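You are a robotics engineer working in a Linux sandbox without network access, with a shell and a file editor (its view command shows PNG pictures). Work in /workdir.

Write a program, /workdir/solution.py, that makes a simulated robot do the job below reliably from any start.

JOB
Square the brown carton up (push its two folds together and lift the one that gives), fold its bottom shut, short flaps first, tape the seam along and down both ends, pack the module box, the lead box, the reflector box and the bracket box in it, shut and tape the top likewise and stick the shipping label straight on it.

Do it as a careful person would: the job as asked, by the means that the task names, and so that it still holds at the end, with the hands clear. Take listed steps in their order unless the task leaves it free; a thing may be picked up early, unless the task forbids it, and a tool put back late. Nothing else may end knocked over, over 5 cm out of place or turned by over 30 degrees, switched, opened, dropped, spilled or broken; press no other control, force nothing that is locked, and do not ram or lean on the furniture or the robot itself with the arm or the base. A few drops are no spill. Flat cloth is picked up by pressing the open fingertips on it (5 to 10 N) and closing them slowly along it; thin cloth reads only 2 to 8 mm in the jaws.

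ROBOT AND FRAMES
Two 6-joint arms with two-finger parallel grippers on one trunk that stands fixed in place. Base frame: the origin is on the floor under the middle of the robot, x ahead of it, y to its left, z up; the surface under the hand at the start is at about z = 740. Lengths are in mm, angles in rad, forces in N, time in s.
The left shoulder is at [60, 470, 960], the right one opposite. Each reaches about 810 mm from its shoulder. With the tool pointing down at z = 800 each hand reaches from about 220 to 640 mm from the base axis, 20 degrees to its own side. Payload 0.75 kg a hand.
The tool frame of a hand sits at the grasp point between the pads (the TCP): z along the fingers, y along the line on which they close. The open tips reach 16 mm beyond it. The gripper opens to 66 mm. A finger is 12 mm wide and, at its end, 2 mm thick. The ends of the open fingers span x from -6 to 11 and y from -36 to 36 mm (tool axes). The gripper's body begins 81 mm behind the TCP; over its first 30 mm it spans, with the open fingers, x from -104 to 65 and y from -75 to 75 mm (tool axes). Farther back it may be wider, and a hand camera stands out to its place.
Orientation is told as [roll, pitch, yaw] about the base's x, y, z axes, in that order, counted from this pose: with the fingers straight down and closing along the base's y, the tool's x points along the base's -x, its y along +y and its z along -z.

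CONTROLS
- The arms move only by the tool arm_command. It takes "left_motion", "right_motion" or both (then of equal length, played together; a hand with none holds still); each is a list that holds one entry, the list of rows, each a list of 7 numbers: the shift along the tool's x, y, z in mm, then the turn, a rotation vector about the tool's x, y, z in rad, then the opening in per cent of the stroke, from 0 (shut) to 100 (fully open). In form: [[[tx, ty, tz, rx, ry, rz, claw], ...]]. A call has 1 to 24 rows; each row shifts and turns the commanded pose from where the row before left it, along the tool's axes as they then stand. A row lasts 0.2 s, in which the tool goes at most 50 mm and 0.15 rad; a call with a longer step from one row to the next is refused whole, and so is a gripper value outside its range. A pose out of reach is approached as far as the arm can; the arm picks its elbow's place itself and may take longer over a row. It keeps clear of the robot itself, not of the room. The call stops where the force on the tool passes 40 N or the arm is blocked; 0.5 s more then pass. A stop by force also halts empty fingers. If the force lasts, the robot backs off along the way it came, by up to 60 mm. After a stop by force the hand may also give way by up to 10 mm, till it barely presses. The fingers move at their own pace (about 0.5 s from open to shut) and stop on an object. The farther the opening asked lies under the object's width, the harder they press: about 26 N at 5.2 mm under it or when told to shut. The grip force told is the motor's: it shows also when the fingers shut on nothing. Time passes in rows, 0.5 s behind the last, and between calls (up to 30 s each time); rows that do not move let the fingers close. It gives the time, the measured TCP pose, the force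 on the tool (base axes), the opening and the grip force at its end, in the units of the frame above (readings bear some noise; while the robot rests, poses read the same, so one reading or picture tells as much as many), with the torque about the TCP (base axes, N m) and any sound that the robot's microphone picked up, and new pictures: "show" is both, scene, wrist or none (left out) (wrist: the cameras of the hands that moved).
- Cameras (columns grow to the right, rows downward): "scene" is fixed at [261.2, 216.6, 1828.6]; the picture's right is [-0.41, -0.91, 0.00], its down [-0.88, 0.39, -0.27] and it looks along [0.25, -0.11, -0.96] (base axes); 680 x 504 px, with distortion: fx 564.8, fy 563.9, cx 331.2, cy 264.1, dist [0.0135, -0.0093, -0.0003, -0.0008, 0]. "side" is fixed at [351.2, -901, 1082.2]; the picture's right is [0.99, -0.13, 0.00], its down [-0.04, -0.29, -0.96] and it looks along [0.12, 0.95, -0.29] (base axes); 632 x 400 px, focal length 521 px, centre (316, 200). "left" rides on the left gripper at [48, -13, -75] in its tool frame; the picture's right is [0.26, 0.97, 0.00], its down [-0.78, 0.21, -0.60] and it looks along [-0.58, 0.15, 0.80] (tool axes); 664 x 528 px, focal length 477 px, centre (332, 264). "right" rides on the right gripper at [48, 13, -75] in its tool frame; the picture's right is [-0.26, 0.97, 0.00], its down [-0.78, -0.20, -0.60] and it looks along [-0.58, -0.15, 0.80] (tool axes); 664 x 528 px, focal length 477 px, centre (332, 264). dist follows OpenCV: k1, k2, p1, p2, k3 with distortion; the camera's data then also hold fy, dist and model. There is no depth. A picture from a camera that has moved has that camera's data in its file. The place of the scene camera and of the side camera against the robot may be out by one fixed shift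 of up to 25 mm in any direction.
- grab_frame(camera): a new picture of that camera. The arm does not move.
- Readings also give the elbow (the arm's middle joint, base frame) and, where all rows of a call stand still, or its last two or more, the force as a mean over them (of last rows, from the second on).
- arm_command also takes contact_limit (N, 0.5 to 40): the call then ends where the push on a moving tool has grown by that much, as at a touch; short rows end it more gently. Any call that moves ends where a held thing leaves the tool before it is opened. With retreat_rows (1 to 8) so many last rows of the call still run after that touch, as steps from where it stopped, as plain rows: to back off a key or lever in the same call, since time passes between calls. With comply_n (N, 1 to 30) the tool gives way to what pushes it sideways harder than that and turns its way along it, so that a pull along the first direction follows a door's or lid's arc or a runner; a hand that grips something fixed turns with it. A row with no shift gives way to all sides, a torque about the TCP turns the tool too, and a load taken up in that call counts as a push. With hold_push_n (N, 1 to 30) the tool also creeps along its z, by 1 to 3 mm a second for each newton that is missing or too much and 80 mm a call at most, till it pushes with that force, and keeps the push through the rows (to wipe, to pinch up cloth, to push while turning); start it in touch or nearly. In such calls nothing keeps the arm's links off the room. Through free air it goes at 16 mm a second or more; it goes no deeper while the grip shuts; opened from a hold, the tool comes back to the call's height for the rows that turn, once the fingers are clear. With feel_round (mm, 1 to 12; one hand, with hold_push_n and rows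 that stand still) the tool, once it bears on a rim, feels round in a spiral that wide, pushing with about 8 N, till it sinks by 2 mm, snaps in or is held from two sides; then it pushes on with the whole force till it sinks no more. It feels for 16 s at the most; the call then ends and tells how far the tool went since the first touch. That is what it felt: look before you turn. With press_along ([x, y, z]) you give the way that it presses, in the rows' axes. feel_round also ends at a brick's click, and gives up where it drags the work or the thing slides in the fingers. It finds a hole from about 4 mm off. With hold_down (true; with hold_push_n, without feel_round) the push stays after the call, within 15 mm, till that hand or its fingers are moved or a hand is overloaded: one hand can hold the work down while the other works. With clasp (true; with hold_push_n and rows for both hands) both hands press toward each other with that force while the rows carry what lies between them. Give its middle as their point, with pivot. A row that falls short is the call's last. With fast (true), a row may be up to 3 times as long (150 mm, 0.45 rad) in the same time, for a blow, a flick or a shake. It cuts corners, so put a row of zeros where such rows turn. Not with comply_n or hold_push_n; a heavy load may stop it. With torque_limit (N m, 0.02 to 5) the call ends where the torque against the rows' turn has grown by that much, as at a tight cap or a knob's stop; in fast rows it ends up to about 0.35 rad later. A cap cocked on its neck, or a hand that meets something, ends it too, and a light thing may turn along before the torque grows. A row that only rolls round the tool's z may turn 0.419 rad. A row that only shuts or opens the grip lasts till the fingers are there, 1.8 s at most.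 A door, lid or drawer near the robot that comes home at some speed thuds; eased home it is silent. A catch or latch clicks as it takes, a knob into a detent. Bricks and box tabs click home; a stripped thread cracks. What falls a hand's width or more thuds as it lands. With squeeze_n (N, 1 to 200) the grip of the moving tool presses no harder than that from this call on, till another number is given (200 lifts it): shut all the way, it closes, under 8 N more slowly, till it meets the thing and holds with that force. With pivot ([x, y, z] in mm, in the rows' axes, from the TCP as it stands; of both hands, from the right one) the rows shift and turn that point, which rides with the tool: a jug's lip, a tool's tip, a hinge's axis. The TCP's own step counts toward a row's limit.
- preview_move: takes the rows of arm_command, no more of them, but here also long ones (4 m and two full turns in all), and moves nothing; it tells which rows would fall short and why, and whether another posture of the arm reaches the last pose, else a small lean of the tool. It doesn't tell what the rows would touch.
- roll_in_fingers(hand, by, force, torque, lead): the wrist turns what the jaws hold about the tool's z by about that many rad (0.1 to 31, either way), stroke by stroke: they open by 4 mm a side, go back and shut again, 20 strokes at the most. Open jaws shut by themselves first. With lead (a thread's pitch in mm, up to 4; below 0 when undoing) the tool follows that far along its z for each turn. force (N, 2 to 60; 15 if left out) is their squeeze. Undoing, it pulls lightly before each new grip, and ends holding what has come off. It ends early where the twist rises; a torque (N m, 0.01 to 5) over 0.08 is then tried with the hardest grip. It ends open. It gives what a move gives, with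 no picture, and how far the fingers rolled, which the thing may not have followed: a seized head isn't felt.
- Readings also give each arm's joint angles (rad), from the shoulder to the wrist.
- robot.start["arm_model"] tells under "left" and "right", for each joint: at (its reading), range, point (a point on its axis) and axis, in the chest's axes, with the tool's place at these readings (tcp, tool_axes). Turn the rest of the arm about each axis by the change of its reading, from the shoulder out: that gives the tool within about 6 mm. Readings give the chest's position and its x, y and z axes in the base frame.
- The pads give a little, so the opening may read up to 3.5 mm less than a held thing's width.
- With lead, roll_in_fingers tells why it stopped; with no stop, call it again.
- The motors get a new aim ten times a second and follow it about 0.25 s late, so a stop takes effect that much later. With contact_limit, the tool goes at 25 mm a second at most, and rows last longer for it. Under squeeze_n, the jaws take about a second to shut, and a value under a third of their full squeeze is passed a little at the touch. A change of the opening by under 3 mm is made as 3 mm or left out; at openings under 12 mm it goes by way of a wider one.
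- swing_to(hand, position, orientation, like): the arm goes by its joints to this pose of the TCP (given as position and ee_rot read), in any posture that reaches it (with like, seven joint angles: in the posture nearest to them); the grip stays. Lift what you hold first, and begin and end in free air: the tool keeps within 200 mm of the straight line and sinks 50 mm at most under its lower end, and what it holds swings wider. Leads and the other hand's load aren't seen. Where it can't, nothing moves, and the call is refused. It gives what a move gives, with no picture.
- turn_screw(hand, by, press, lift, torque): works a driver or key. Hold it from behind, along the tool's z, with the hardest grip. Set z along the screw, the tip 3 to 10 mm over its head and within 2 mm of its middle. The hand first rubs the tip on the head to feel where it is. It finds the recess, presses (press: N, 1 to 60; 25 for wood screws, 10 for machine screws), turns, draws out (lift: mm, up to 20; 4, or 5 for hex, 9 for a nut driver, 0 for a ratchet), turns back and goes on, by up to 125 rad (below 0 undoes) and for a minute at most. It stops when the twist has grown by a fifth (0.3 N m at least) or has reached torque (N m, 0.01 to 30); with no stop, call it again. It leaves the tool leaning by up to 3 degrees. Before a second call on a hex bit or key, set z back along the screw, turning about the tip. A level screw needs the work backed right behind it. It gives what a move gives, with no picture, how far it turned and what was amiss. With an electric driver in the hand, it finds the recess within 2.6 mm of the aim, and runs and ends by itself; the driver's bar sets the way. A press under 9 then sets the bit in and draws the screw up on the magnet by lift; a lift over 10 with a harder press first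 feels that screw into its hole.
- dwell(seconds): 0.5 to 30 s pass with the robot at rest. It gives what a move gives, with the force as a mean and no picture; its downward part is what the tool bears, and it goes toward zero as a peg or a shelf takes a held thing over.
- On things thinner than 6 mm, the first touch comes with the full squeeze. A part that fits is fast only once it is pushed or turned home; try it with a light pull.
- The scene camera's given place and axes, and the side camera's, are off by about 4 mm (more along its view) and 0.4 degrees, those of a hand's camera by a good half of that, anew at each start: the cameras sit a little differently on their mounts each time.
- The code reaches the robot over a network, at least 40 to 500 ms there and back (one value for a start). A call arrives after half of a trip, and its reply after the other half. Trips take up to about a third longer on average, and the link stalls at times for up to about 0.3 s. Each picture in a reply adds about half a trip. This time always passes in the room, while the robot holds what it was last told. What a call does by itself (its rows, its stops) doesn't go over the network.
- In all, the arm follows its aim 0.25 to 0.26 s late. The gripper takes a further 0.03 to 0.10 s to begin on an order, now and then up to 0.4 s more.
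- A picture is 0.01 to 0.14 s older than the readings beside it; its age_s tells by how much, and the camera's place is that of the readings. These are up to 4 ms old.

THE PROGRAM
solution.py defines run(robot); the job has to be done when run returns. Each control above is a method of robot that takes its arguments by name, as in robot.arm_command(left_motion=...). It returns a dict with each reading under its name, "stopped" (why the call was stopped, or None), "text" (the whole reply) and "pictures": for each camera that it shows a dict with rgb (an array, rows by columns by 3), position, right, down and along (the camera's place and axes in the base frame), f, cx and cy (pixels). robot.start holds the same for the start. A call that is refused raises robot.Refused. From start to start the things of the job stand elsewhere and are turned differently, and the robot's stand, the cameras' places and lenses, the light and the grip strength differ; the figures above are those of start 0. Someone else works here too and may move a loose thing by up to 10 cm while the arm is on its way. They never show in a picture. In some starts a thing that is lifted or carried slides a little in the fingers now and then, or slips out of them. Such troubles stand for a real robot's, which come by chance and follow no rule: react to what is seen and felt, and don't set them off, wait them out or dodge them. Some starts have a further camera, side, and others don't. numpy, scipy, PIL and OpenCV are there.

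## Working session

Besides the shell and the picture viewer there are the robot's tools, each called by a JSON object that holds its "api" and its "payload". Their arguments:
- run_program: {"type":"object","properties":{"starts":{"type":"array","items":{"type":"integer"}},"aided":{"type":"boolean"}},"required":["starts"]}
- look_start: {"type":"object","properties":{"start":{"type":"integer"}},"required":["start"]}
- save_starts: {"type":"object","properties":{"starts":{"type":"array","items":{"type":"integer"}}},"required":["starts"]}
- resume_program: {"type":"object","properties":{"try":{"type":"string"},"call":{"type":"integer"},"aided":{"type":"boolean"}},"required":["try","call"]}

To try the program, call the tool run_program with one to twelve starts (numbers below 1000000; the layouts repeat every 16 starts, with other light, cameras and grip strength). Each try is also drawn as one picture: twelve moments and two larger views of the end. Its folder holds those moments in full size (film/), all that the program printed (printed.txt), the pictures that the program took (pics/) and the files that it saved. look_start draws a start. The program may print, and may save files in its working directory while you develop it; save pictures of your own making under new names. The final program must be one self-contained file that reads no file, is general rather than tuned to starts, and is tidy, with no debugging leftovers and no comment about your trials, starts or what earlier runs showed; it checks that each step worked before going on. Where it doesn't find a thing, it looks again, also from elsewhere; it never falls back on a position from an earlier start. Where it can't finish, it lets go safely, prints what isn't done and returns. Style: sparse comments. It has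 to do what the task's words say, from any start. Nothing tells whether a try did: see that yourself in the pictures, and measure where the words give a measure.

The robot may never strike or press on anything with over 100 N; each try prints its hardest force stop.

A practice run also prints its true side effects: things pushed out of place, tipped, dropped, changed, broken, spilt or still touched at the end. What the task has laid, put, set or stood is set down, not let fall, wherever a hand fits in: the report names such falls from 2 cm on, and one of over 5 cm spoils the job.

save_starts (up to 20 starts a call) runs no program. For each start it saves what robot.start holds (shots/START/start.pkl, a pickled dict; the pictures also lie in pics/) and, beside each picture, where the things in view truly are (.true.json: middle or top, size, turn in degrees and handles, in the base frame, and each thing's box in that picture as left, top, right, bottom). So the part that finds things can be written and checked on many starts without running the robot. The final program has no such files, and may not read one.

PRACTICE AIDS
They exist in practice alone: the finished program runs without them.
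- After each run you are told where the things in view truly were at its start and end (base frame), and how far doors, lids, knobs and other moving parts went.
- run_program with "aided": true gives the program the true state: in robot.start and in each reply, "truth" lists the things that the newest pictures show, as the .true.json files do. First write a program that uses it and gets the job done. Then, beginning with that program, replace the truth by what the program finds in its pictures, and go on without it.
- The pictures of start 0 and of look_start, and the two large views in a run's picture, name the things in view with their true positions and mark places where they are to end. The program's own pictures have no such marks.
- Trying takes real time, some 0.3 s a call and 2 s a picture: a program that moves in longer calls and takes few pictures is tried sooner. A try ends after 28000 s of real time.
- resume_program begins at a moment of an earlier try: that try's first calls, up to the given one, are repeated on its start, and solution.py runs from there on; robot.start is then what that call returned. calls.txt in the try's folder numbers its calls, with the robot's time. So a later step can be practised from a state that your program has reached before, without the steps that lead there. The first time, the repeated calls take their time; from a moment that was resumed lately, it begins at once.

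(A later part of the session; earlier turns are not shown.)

```bash
cd /workdir; ls; ls src tmp; wc -l src/*.py; ls runs/056_start13/pics | tail
```

```text
__pycache__
build.sh
pics
runs
shots
solution.py
src
start0
tmp
src:
a_core.py
b_vision.py
c_calib.py
d_room.py
dev.py
e_square.py
kin.py

tmp:
005_start1.pkl
005_start13.pkl
005_start17.pkl
a.png
c0.png
c1.png
c10.png
c11.png
c12.png
c13.png
c14.png
c15.png
c16.png
c17.png
c18.png
c19.png
c2.png
c20.png
c21.png
c22.png
c23.png
c24.png
c25.png
c26.png
c27.png
c28.png
c29.png
c3.png
c30.png
c31.png
c32.png
c33.png
c34.png
c35.png
c36.png
c37.png
c38.png
c39.png
c4.png
c40.png
c41.png
c42.png
c43.png
c44.png
c5.png
c6.png
c7.png
c8.png
c9.png
calib1.py
calib2.py
common.py
dry.py
e1.py
e10.py
e11.py
e12.py
e13.py
e14.py
e15.py
e16.py
e17.py
e18.py
e19.py
e2.py
e20.py
e21.py
e22.py
e23.py
e24.py
e25.py
e26.py
e27.py
e28.py
e29.py
e3.py
e30.py
e31.py
e32.py
e4.py
e5.py
e6.py
e7.py
e8.py
e9.py
fr.py
fr2.py
lib.py
m.png
m.py
mont.png
mont.py
t.py
t1.py
t2.py
t3.py
t4.py
t5.py
t6.py
truecam.py
truth.pkl
  350 src/a_core.py
   90 src/b_vision.py
  158 src/c_calib.py
  196 src/d_room.py
  100 src/dev.py
  103 src/e_square.py
   45 src/kin.py
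 1042 total
400_side.json
400_side.png
402_side.json
402_side.png
411_left.json
411_left.png
412_scene.json
412_scene.png
413_side.json
413_side.png
```

```bash
cd /workdir; cat src/a_core.py
```

```text
"""Squares up, tapes, packs, shuts and labels the shipping carton with two soft arms."""
import cv2
import numpy as np
from scipy.ndimage import gaussian_filter1d
from scipy.optimize import least_squares
from scipy.spatial.transform import Rotation

TABLE = 740.0
EX, EY, EZ = np.eye(3)
DOWN = np.diag([-1.0, 1.0, -1.0])
rad = np.radians


class Failed(Exception):
    """A step could not be done."""


# ---------------------------------------------------------------- geometry

def vec(*values):
    return np.array(values, float)


def unit(v):
    return np.asarray(v, float) / np.linalg.norm(v)


def wrap(angle, period=2 * np.pi):
    return (angle + period / 2) % period - period / 2


def rot_x(a):
    c, s = np.cos(a), np.sin(a)
    return np.array([[1, 0, 0], [0, c, -s], [0, s, c]])


def rot_y(a):
    c, s = np.cos(a), np.sin(a)
    return np.array([[c, 0, s], [0, 1, 0], [-s, 0, c]])


def rot_z(a):
    c, s = np.cos(a), np.sin(a)
    return np.array([[c, -s, 0], [s, c, 0], [0, 0, 1]])


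def from_rotvec(v):
    return cv2.Rodrigues(np.array(v, float))[0]


def to_rotvec(R):
    return Rotation.from_matrix(R).as_rotvec()


def pose(p=(0, 0, 0), R=np.eye(3)):
    T = np.eye(4)
    T[:3, :3], T[:3, 3] = R, p
    return T


def inv(T):
    return pose(-T[:3, :3].T @ T[:3, 3], T[:3, :3].T)


def apply(T, points):
    return np.asarray(points, float) @ T[:3, :3].T + T[:3, 3]


def shifted(T, d):
    return pose(T[:3, 3] + d, T[:3, :3])


def nudged(T, x):
    """T moved by x[:3] and turned about its own origin by x[3:], both in base axes."""
    return pose(T[:3, 3] + x[:3], from_rotvec(x[3:6]) @ T[:3, :3])


def planar(x, y, yaw, z=TABLE):
    return pose((x, y, z), rot_z(yaw))


def heading(T):
    return np.arctan2(T[1, 0], T[0, 0])


def blend(A, B, t):
    turn = to_rotvec(A[:3, :3].T @ B[:3, :3])
    return pose(A[:3, 3] + t * (B[:3, 3] - A[:3, 3]), A[:3, :3] @ from_rotvec(t * turn))


def apart(A, B):
    return np.linalg.norm(A[:3, 3] - B[:3, 3]), np.linalg.norm(to_rotvec(A[:3, :3].T @ B[:3, :3]))


def tool_axes(along, across):
    """Tool orientation with the fingers along `along`, closing as near along `across` as can be."""
    z = unit(along)
    x = unit(np.cross(across, z))
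    return np.column_stack([x, np.cross(z, x), z])


def line(A, B, step=20.0, turn=0.09):
    """Poses from A (left out) to B."""
    d, a = apart(A, B)
    n = max(1, int(np.ceil(max(d / step, a / turn))))
    return [blend(A, B, (k + 1) / n) for k in range(n)]


def through(poses, step=20.0, turn=0.09):
    return [T for A, B in zip(poses, poses[1:]) for T in line(A, B, step, turn)]


# ---------------------------------------------------------------- arms

UPPER, FORE, HAND, CRANK = 305.9, 300.0, 199.7, 0.1974
LOW = vec(-3.054, -1.815, 0.035, -3.054, -1.832, -3.054)
HIGH = vec(3.054, 1.221, 3.106, 3.054, 2.199, 3.054)
STROKE = 66.0
# mass (kg) of upper arm, forearm, wrist and hand
MASSES = (0.8, 0.85, 0.15, 0.75)
# joint stiffness in N m per rad
STIFFNESS = vec(155, 210, 300, 80, 120, 30)


def margin(q):
    return min((q - LOW).min(), (HIGH - q).min())


class Arm:
    """Kinematics of one arm, its calibration, and what it was last told."""

    def __init__(self, name, start):
        self.name = name
        self.side = 1 if name == "left" else -1
        model = start["arm_model"][name]
        self.shoulder = vec(*model["point"][1]) + start["chest position"]
        self.calibrate(np.zeros(18))
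        self.read(start)
        self.q = np.delete(model["at"], 2)
        self.aim, self.way, self.trim = self.q.copy(), np.zeros(6), np.zeros(6)
        self.told = self.forward(self.q)
        self.claw = 100.0
        self.mount = inv(self.told) @ camera_pose(start["pictures"][name])

    def calibrate(self, x):
        """x: joint zeros, shift and turn of the arm's foot, shift and turn of its camera."""
        self.zero = x[:6]
        self.foot = pose(self.shoulder + x[6:9], from_rotvec(x[9:12])) @ pose(-self.shoulder)
        self.lens = pose(x[12:15], from_rotvec(x[15:18]))

    def read(self, reply):
        self.q = np.delete(reply[self.name + "_joint angles"], 2)
        R = Rotation.from_euler("xyz", reply[self.name + "_ee_rot"]).as_matrix() @ DOWN
        for q in self.backward(pose(reply[self.name + "_position"], R)):
            if np.abs(wrap(q - self.q)).max() < 0.05:
                self.q = self.q + wrap(q - self.q)
        self.width = reply[self.name + "_gripper_width"]

    def links(self, q):
        """Joint axes, elbow, wrist and tool orientation of the nominal arm."""
        m = -self.side
        A = rot_z(m * q[0])
        B = A @ rot_y(q[1] + q[2])
        C = B @ rot_z(m * q[3])
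        R = C @ rot_y(q[4]) @ rot_z(m * q[5])
        elbow = self.shoulder + UPPER * (A @ rot_y(q[1] + CRANK))[:, 2]
        axes = np.array([m * EZ, A[:, 1], A[:, 1], m * B[:, 2], C[:, 1], m * R[:, 2]])
        return axes, elbow, elbow + FORE * B[:, 2], R

    def forward(self, q):
        _, _, wrist, R = self.links(q)
        return pose(wrist + HAND * R[:, 2], R)

    def backward(self, T):
        m = -self.side
        d = T[:3, 3] - HAND * T[:3, 2] - self.shoulder
        c = (d @ d - UPPER ** 2 - FORE ** 2) / (2 * UPPER * FORE)
        if abs(c) > 1:
            return []
        bend = np.arccos(c)
        lean = np.arctan2(np.hypot(d[0], d[1]), d[2]) - np.arctan2(FORE * np.sin(bend), UPPER + FORE * c)
        yaw = np.arctan2(d[1], d[0])
        M = (rot_z(yaw) @ rot_y(lean + bend)).T @ T[:3, :3]
        return [vec(m * yaw, lean - CRANK, bend + CRANK, m * np.arctan2(s * M[1, 2], s * M[0, 2]),
                    s * np.arccos(np.clip(M[2, 2], -1, 1)), m * np.arctan2(s * M[2, 1], -s * M[2, 0]))
                for s in (1, -1)]

    def place(self, q=None):
        """True pose of the tool at these joint readings."""
        return self.foot @ self.forward((self.q if q is None else q) + self.zero)

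    def goal(self):
        return self.place(self.aim)

    def postures(self, T):
        return [q - self.zero for q in self.backward(inv(self.foot) @ T)]

    def solve(self, T, near):
        """The joint readings for a true pose that go on from `near`; None if out of reach."""
        found = [near + wrap(q - near) for q in self.postures(T)]
        return min(found, key=lambda q: np.abs(q - near).sum()) if found else None

    def torque(self, q, force, point, first=5):
        """Joint torques (N m) from a force at a point carried by joint `first`."""
        axes, elbow, wrist, _ = self.links(q)
        centres = np.array([self.shoulder, self.shoulder, elbow, wrist, wrist, wrist])
        t = (axes * np.cross(point - centres, force)).sum(1) / 1000
        t[first + 1:] = 0
        return t

    def lag(self, q, way):
        """How far each joint rests from its command, by gravity and by friction against `way`."""
        _, elbow, wrist, R = self.links(q)
        centres = (0.3 * self.shoulder + 0.7 * elbow, 0.4 * elbow + 0.6 * wrist,
                   wrist + 40 * R[:, 2], wrist + R @ (-12, 0, 100))
        t = sum(self.torque(q, -9.81 * m * EZ, c, j) for m, c, j in zip(MASSES, centres, (1, 2, 4, 5)))
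        sag = vec(0, 0.23 + 0.145 * t[1], 0.25, 0.57 * t[3], 0.47 * t[4], 0)
        return rad(sag - way * vec(0.19, 0.51 + 0.078 * t[1], 0.52, 0.2, 0.25, 0.22))

    def command_for(self, q, load=()):
        """Takes q as the next aim and gives the pose to tell; load lists (force, point in the tool)."""
        self.way = np.clip(self.way + (q - self.aim) / rad(0.07), -1, 1)
        self.aim = q
        T = self.forward(q)
        bend = sum(self.torque(q, f, apply(T, p)) for f, p in load) / STIFFNESS
        told = q - self.lag(q, self.way) - bend + self.trim
        return np.clip(told, LOW + vec(0, 0, CRANK + 0.03, 0, 0, 0), HIGH)


def camera_pose(picture):
    return pose(picture["position"], Rotation.from_matrix(
        np.column_stack([picture["right"], picture["down"], picture["along"]])).as_matrix())


class Rig:
    """Moves the arms along true poses and takes calibrated pictures."""

    def __init__(self, robot):
        self.robot = robot
        self.left, self.right = Arm("left", robot.start), Arm("right", robot.start)
        self.arms = (self.left, self.right)
        self.loads = {arm.name: () for arm in self.arms}
        self.scene_error = np.zeros(6)
        self.white = {}

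    def call(self, name, **arguments):
        reply = getattr(self.robot, name)(**arguments)
        if "left_position" in reply:
            for arm in self.arms:
                arm.read(reply)
        return reply

    def swing(self, arm, q):
        """A move through free air to these joint readings."""
        before = arm.aim, arm.way, arm.trim
        arm.trim = np.zeros(6)
        told = arm.command_for(q, self.loads[arm.name])
        T = arm.forward(told)
        try:
            reply = self.call("swing_to", hand=arm.name, position=T[:3, 3].tolist(),
                              orientation=Rotation.from_matrix(T[:3, :3] @ DOWN).as_euler("xyz").tolist(),
                              like=np.insert(told, 2, 0).tolist())
        except self.robot.Refused:
            arm.aim, arm.way, arm.trim = before
            return False
        arm.told = T
        if reply["stopped"]:
            self.resume(arm)
        return not reply["stopped"]

    def resume(self, arm):
        """After a stop, the command lies where the tool has got to."""
        arm.aim, arm.way, arm.trim = arm.q.copy(), np.zeros(6), np.zeros(6)
        arm.told = arm.forward(arm.q)

    def play(self, paths, claws=None, loads=None, **options):
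        """Plays true poses, a row each, on one arm or both. claws and loads go by arm and row."""
        n = max(len(path) for path in paths.values())
        told = {}
        for arm, path in paths.items():
            qs = [arm.aim]
            for T in list(path) + [path[-1]] * (n - len(path)):
                q = arm.solve(T, qs[-1])
                if q is None or margin(q) < -0.03:
                    raise Failed(f"the {arm.name} hand cannot reach {T[:3, 3].round()}")
                qs.append(q)
            told[arm] = qs[1:]
        for arm, qs in told.items():
            extra = (loads or {}).get(arm, [()] * n)
            told[arm] = [arm.forward(arm.command_for(q, tuple(self.loads[arm.name]) + tuple(e)))
                         for q, e in zip(qs, extra)]
        rows = {arm: [] for arm in paths}
        for k in range(n):
            steps = [apart(arm.told, told[arm][k]) for arm in paths]
            parts = max(1, int(np.ceil(max(max(d / 48, a / 0.145) for d, a in steps))))
            for arm in paths:
                begin = arm.told
                if claws and arm in claws:
                    arm.claw = float(claws[arm][min(k, len(claws[arm]) - 1)])
                for j in range(parts):
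                    T = blend(begin, told[arm][k], (j + 1) / parts)
                    D = inv(arm.told) @ T
                    rows[arm].append([*D[:3, 3].tolist(), *to_rotvec(D[:3, :3]).tolist(), arm.claw])
                    arm.told = T
        total = len(next(iter(rows.values())))
        size = int(np.ceil(total / np.ceil(total / 24)))
        for k in range(0, total, size):
            reply = self.call("arm_command", **{arm.name + "_motion": [r[k:k + size]] for arm, r in rows.items()},
                              **options)
            if reply["stopped"]:
                print("stopped:", reply["stopped"])
                for arm in paths:
                    self.resume(arm)
                return False
        return True

    def move(self, arm, *poses, step=25.0, turn=0.1, claw=None):
        path = through([arm.goal(), *poses], step, turn)
        return self.play({arm: path}, None if claw is None else {arm: [claw]})

    def grip(self, arm, opening, **options):
        """Opens or shuts the fingers to so many mm and gives the width they come to."""
        arm.claw = float(np.clip(100 * opening / STROKE, 0, 100))
        self.call("arm_command", **{arm.name + "_motion": [[[0, 0, 0, 0, 0, 0, arm.claw]] * 3]}, **options)
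        return arm.width

    def settle(self, *arms, within=1.5, rounds=3):
        """Trims the commands till the free arms rest on their aims."""
        for _ in range(rounds):
            off = [arm for arm in arms if apart(arm.place(), arm.goal())[0] > within]
            if not off:
                break
            for arm in off:
                error = arm.aim - arm.q
                arm.trim = arm.trim + np.clip(error, -0.06, 0.06) * np.abs(arm.way)
                arm.way = np.where(np.abs(error) > rad(0.04), np.sign(error), arm.way)
            self.play({arm: [arm.goal()] for arm in off})

    def look(self, arm=None):
        """A picture from an arm's camera or, with no arm, from the scene camera."""
        name = arm.name if arm else "scene"
        picture = self.call("grab_frame", camera=name)["pictures"][name]
        view = View(picture, self.white.get(name))
        if arm:
            view.q = arm.solve(arm.foot @ view.T @ inv(arm.mount), arm.q)
            view.q = arm.q if view.q is None else view.q + arm.zero
            view.T = arm.place(view.q) @ arm.lens @ arm.mount
        else:
            view.T = nudged(view.T, self.scene_error)
        return view
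```

```bash
cd /workdir; cat src/b_vision.py src/c_calib.py
```

```text
# ---------------------------------------------------------------- pictures

class View:
    """A picture with its camera."""

    def __init__(self, picture, white=None):
        self.rgb = np.asarray(picture["rgb"], np.float32) * (np.float32(1) if white is None else np.float32(white))
        self.T = camera_pose(picture)
        self.focal = vec(picture["f"], picture.get("fy", picture["f"]))
        self.centre = vec(picture["cx"], picture["cy"])
        self.dist = picture.get("dist")
        self.q = None

    def project(self, points, T=None):
        Q = apply(inv(self.T if T is None else T), points)
        u = Q[..., :2] / np.maximum(Q[..., 2:], 1.0)
        if self.dist is not None:
            k1, k2, p1, p2, k3 = self.dist
            x, y = u[..., :1], u[..., 1:]
            r = np.minimum(x * x + y * y, 1.5)
            u = u * (1 + r * (k1 + r * (k2 + r * k3))) + np.concatenate(
                [2 * p1 * x * y + p2 * (r + 2 * x * x), p1 * (r + 2 * y * y) + 2 * p2 * x * y], -1)
        return u * self.focal + self.centre

    def rays(self, pixels):
        u = (np.asarray(pixels, float) - self.centre) / self.focal
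        if self.dist is not None:
            u = cv2.undistortPoints(u.reshape(-1, 1, 2), np.eye(3), np.asarray(self.dist, float)).reshape(u.shape)
        return np.concatenate([u, np.ones_like(u[..., :1])], -1) @ self.T[:3, :3].T

    def on_plane(self, pixels, z):
        d = self.rays(pixels)
        return self.T[:3, 3] + d * (z - self.T[2, 3]) / d[..., 2:]

    def sample(self, image, pixels, outside=0):
        g = np.clip(pixels, -9, 9000).astype(np.float32)
        return cv2.remap(image, g[..., 0], g[..., 1], cv2.INTER_LINEAR, borderValue=outside)

    def flatten(self, frame, xs, ys, image=None):
        """The picture as it falls on the frame's xy plane; rows go with xs, columns with ys."""
        X, Y = np.meshgrid(xs, ys, indexing="ij")
        return self.sample(self.rgb if image is None else image,
                           self.project(apply(frame, np.stack([X, Y, 0 * X], -1))))

    def warmth(self):
        return (self.rgb[..., 0] - self.rgb[..., 2]) / (self.rgb.sum(2) + 40)

    def brightness(self):
        return np.log(self.rgb.sum(2) + 30)

    def fingers(self):
        """Where the robot's own dark parts fill the picture."""
        dark = (self.rgb.sum(2) < 190) & (np.abs(self.warmth()) < 0.1)
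        dark = cv2.morphologyEx(dark.astype(np.uint8), cv2.MORPH_OPEN, np.ones((15, 15)))
        return cv2.dilate(dark, np.ones((9, 9))).astype(np.float32)


def outline(segments, spacing):
    """Points, directions and kinds along (from, to, kind) segments."""
    P, D, K = [], [], []
    for a, b, kind in segments:
        a, b = vec(*a), vec(*b)
        n = max(2, int(np.linalg.norm(b - a) / spacing) + 1)
        P.append(np.linspace(a, b, n))
        D += [unit(b - a)] * n
        K += [kind] * n
    return np.vstack(P), np.array(D), np.array(K)


def search(view, T, P, D, reach, score, hidden):
    """Seeks the best score across each point's line. Gives which were found, where, and the normals."""
    u = view.project(P, T)
    t = view.project(P + D, T) - u
    t /= np.linalg.norm(t, axis=1, keepdims=True) + 1e-9
    n = np.column_stack([t[:, 1], -t[:, 0]])
    s = np.arange(-reach - 8, reach + 9)
    grid = u[:, None] + n[:, None] * s[None, :, None]

    def profile(image, outside=0):
        return np.mean([view.sample(image, grid + k * t[:, None], outside) for k in (-3, -1.5, 0, 1.5, 3)], 0)

    value = score(profile)
    value[cv2.dilate((profile(hidden, 1) > 0).astype(np.uint8), np.ones((1, 5))) > 0] = 0
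    value[:, :8] = value[:, -8:] = 0
    i = value.argmax(1).clip(1, len(s) - 2)
    a, b, c = (value[np.arange(len(P)), i + k] for k in (-1, 0, 1))
    offset = s[i] + 0.5 * (a - c) / (a - 2 * b + c - 1e-9)
    return (b > 1) & (a > 0) & (c > 0), u + n * offset[:, None], n


# ---------------------------------------------------------------- calibration on the flat carton

LENGTH, WIDTH, HEIGHT, FLAP = 220.0, 150.0, 101.0, 76.0
RIM, CREASE = 0, 1


def flat_outline():
    """Rims and creases of the flat carton, from the middle of the wall that it lies on."""
    segments = []
    for s in (1, -1):
        for a, b, kind in [((126.5, -250, 11.5), (126.5, -50, 11.5), RIM), ((126.5, -30, 3), (126.5, 100, 3), RIM),
                           ((120, 107.3, 5), (58, 107.3, 5), RIM), ((58, -257, 11.5), (120, -257, 11.5), RIM),
                           ((42, 110, 6), (8, 110, 6), RIM), ((8, -260.4, 11.5), (42, -260.4, 11.5), RIM),
                           ((56, -40, 11), (116, -40, 11), CREASE), ((8, -40, 11), (40, -40, 11), CREASE),
                           ((50.5, -250, 12), (50.5, -50, 12), CREASE), ((47, -30, 11), (47, 100, 7), CREASE)]:
            a, b = vec(*a) * (s, 1, 1), vec(*b) * (s, 1, 1)
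            segments.append((a, b, kind) if s > 0 else (b, a, kind))
    return outline(segments, 14)


FLAT = flat_outline()
FLAT_MIDDLE = vec(0, -75, 8)


def match_flat(view, frame, reaches):
    """Fits the camera to the flat carton at `frame`. Gives the matched points and how well they fit."""
    P, D, kinds = apply(frame, FLAT[0]), FLAT[1] @ frame[:3, :3].T, FLAT[2]
    warmth, brightness, hidden = view.warmth(), view.brightness(), view.fingers()
    blur = np.clip(2.2 * view.focal[0] / np.linalg.norm(view.T[:3, 3] - frame[:3, 3]), 1.5, 3)

    def score(profile):
        rim = gaussian_filter1d(profile(warmth), 1.5, axis=1, order=1) / 0.02
        crease = gaussian_filter1d(profile(brightness), blur, axis=1, order=2) / 0.0008
        return np.where(kinds[:, None] == RIM, rim, crease)

    x = np.zeros(6)
    for reach in reaches:
        ok, found, n = search(view, nudged(view.T, x), P, D, reach, score, hidden)
        ok &= (kinds == RIM) | (reach < 20)
        if ok.sum() < 20:
            return None
        fit = least_squares(lambda v: np.r_[((view.project(P[ok], nudged(view.T, v)) - found[ok]) * n[ok]).sum(1),
                                            v[:3] / (30 if reach < 20 else 8), v[3:] * 10],
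                            x, loss="soft_l1", f_scale=max(1, reach / 10))
        x = fit.x
    good = np.abs(fit.fun[:-6]) < 1.5
    if good.sum() < 70 or good.mean() < 0.75:
        return None
    return FLAT[0][ok][good], found[ok][good], n[ok][good]


def spot_flat(view):
    """The flat carton's frame, roughly, from the scene camera."""
    cell = 4.0
    xs, ys = np.arange(60, 860, cell), np.arange(-560, 560, cell)
    rgb = view.flatten(pose((0, 0, TABLE + 8)), xs, ys)
    total = rgb.sum(2) + 1
    warm = (rgb[..., 0] - rgb[..., 2]) / total
    green = (rgb[..., 1] - rgb[..., 2]) / total
    card = ((warm > 0.11) & (warm < 0.36) & (green > 0.3 * warm) & (green < 0.75 * warm) & (total > 130))
    card = card.astype(np.float32)
    g = np.arange(-62, 63) * cell
    best = (0, None)
    for yaw in rad(np.arange(-44, 45, 2)):
        u = np.abs(g[:, None] * np.cos(yaw) + g[None] * np.sin(yaw))
        v = np.abs(-g[:, None] * np.sin(yaw) + g[None] * np.cos(yaw))
        inner = (u < 126) & (v < 185)
        kernel = (inner * 2.0 - ((u < 146) & (v < 205))).astype(np.float32) / inner.sum()
        match = cv2.filter2D(card, -1, kernel, borderType=cv2.BORDER_CONSTANT)
        i, j = np.unravel_index(match.argmax(), match.shape)
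        if match[i, j] > best[0]:
            best = (match[i, j], planar(xs[i], ys[j], yaw) @ pose((0, -FLAT_MIDDLE[1], 0)))
    return best[1] if best[0] > 0.55 else None


def aim_camera(arm, eye, target, spin):
    """The tool pose that puts the arm's camera at `eye`, looking at `target`."""
    along = unit(target - eye)
    right = unit(np.cross(vec(np.cos(spin), np.sin(spin), 0), along))
    return pose(eye, np.column_stack([right, np.cross(along, right), along])) @ inv(arm.mount)


def survey_postures(arm, frame, count):
    """Postures that show the flat carton and differ as much as they can."""
    rng = np.random.default_rng(1)
    middle = apply(frame, FLAT_MIDDLE)
    found = []
    for _ in range(4000):
        eye = middle + (rng.uniform(-170, 70), arm.side * rng.uniform(-100, 290), rng.uniform(220, 400))
        T = aim_camera(arm, eye, middle, rng.uniform(-np.pi, np.pi))
        if T[2, 3] < 900 or T[2, 2] > -0.45 or np.linalg.norm(eye - middle) < 310:
            continue
        body = apply(T, [(-104, 0, -110), (0, 0, -200), (0, 0, 0)])
        if body[:, 0].min() < 230 or body[:, 0].max() > middle[0] + 130:
            continue
        found += [q for q in arm.postures(T) if margin(q) > 0.2 and q[2] > 0.55 and abs(q[3]) < 1.45 and q[4] > 0.3]
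    if len(found) < count:
        raise Failed("the carton lies out of the hands' sight")
    found = np.array(found)
    scaled = (found - found.mean(0)) / found.std(0)
    chosen = [np.linalg.norm(scaled, axis=1).argmax()]
    while len(chosen) < count:
        chosen.append(np.linalg.norm(scaled[:, None] - scaled[chosen], axis=2).min(1).argmax())
    return sorted(found[chosen], key=lambda q: q[5])


def adjust(rig, scene, shots, frames):
    """Solves for both arms' errors, the scene camera's and the carton's frames from all matches."""
    arm_spread = np.r_[rad([1.2, 1, 1, 3, 3, 4]), [5] * 3, rad([0.6] * 3), [2] * 3, rad([0.3] * 3)]
    spread = np.r_[arm_spread, arm_spread, [14] * 3, rad([0.45] * 3), [300, 300, 1] * len(frames)]

    def unpack(v):
        x = v * spread
        for k, arm in enumerate(rig.arms):
            arm.calibrate(x[18 * k:18 * k + 18])
        return x[36:42], [nudged(F, np.r_[d[:2], 0, 0, 0, d[2]]) for F, d in zip(frames, x[42:].reshape(-1, 3))]

    def misses(v):
        error, placed = unpack(v)
        out = []
        for arm, view, k, (P, found, n) in shots:
            T = arm.place(view.q) @ arm.lens @ arm.mount if arm else nudged(scene, error)
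            out.append(((view.project(apply(placed[k], P), T) - found) * n).sum(1))
        return out

    v = least_squares(lambda v: np.concatenate([0.4 * m for m in misses(v)] + [v]), np.zeros(len(spread)),
                      loss="soft_l1", f_scale=1.0, max_nfev=25).x
    spreads = [float(np.sqrt(np.mean(m ** 2))) for m in misses(v)]
    rig.scene_error, placed = unpack(v)
    return placed, spreads


def park(rig, arm):
    T = pose((210, 660 * arm.side, 1080), DOWN)
    return rig.swing(arm, min(arm.postures(T), key=lambda q: abs(q[3])))


def calibrate(rig):
    """Calibrates arms and cameras on the flat carton and gives its frame."""
    for arm in rig.arms:
        park(rig, arm)
    view = rig.look()
    scene = view.T
    frame = spot_flat(view)
    shots = [(None, view, 0, match_flat(view, frame, (14, 8, 5, 4)))]
    for arm in rig.arms:
        for q in survey_postures(arm, frame, 8):
            if rig.swing(arm, q):
                rig.call("dwell", seconds=0.5)
                view = rig.look(arm)
                match = match_flat(view, frame, (80, 50, 30, 16, 8, 6))
                if match:
                    shots.append((arm, view, 0, match))
        park(rig, arm)
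    (frame,), _ = adjust(rig, scene, shots, [frame])
    return frame
```

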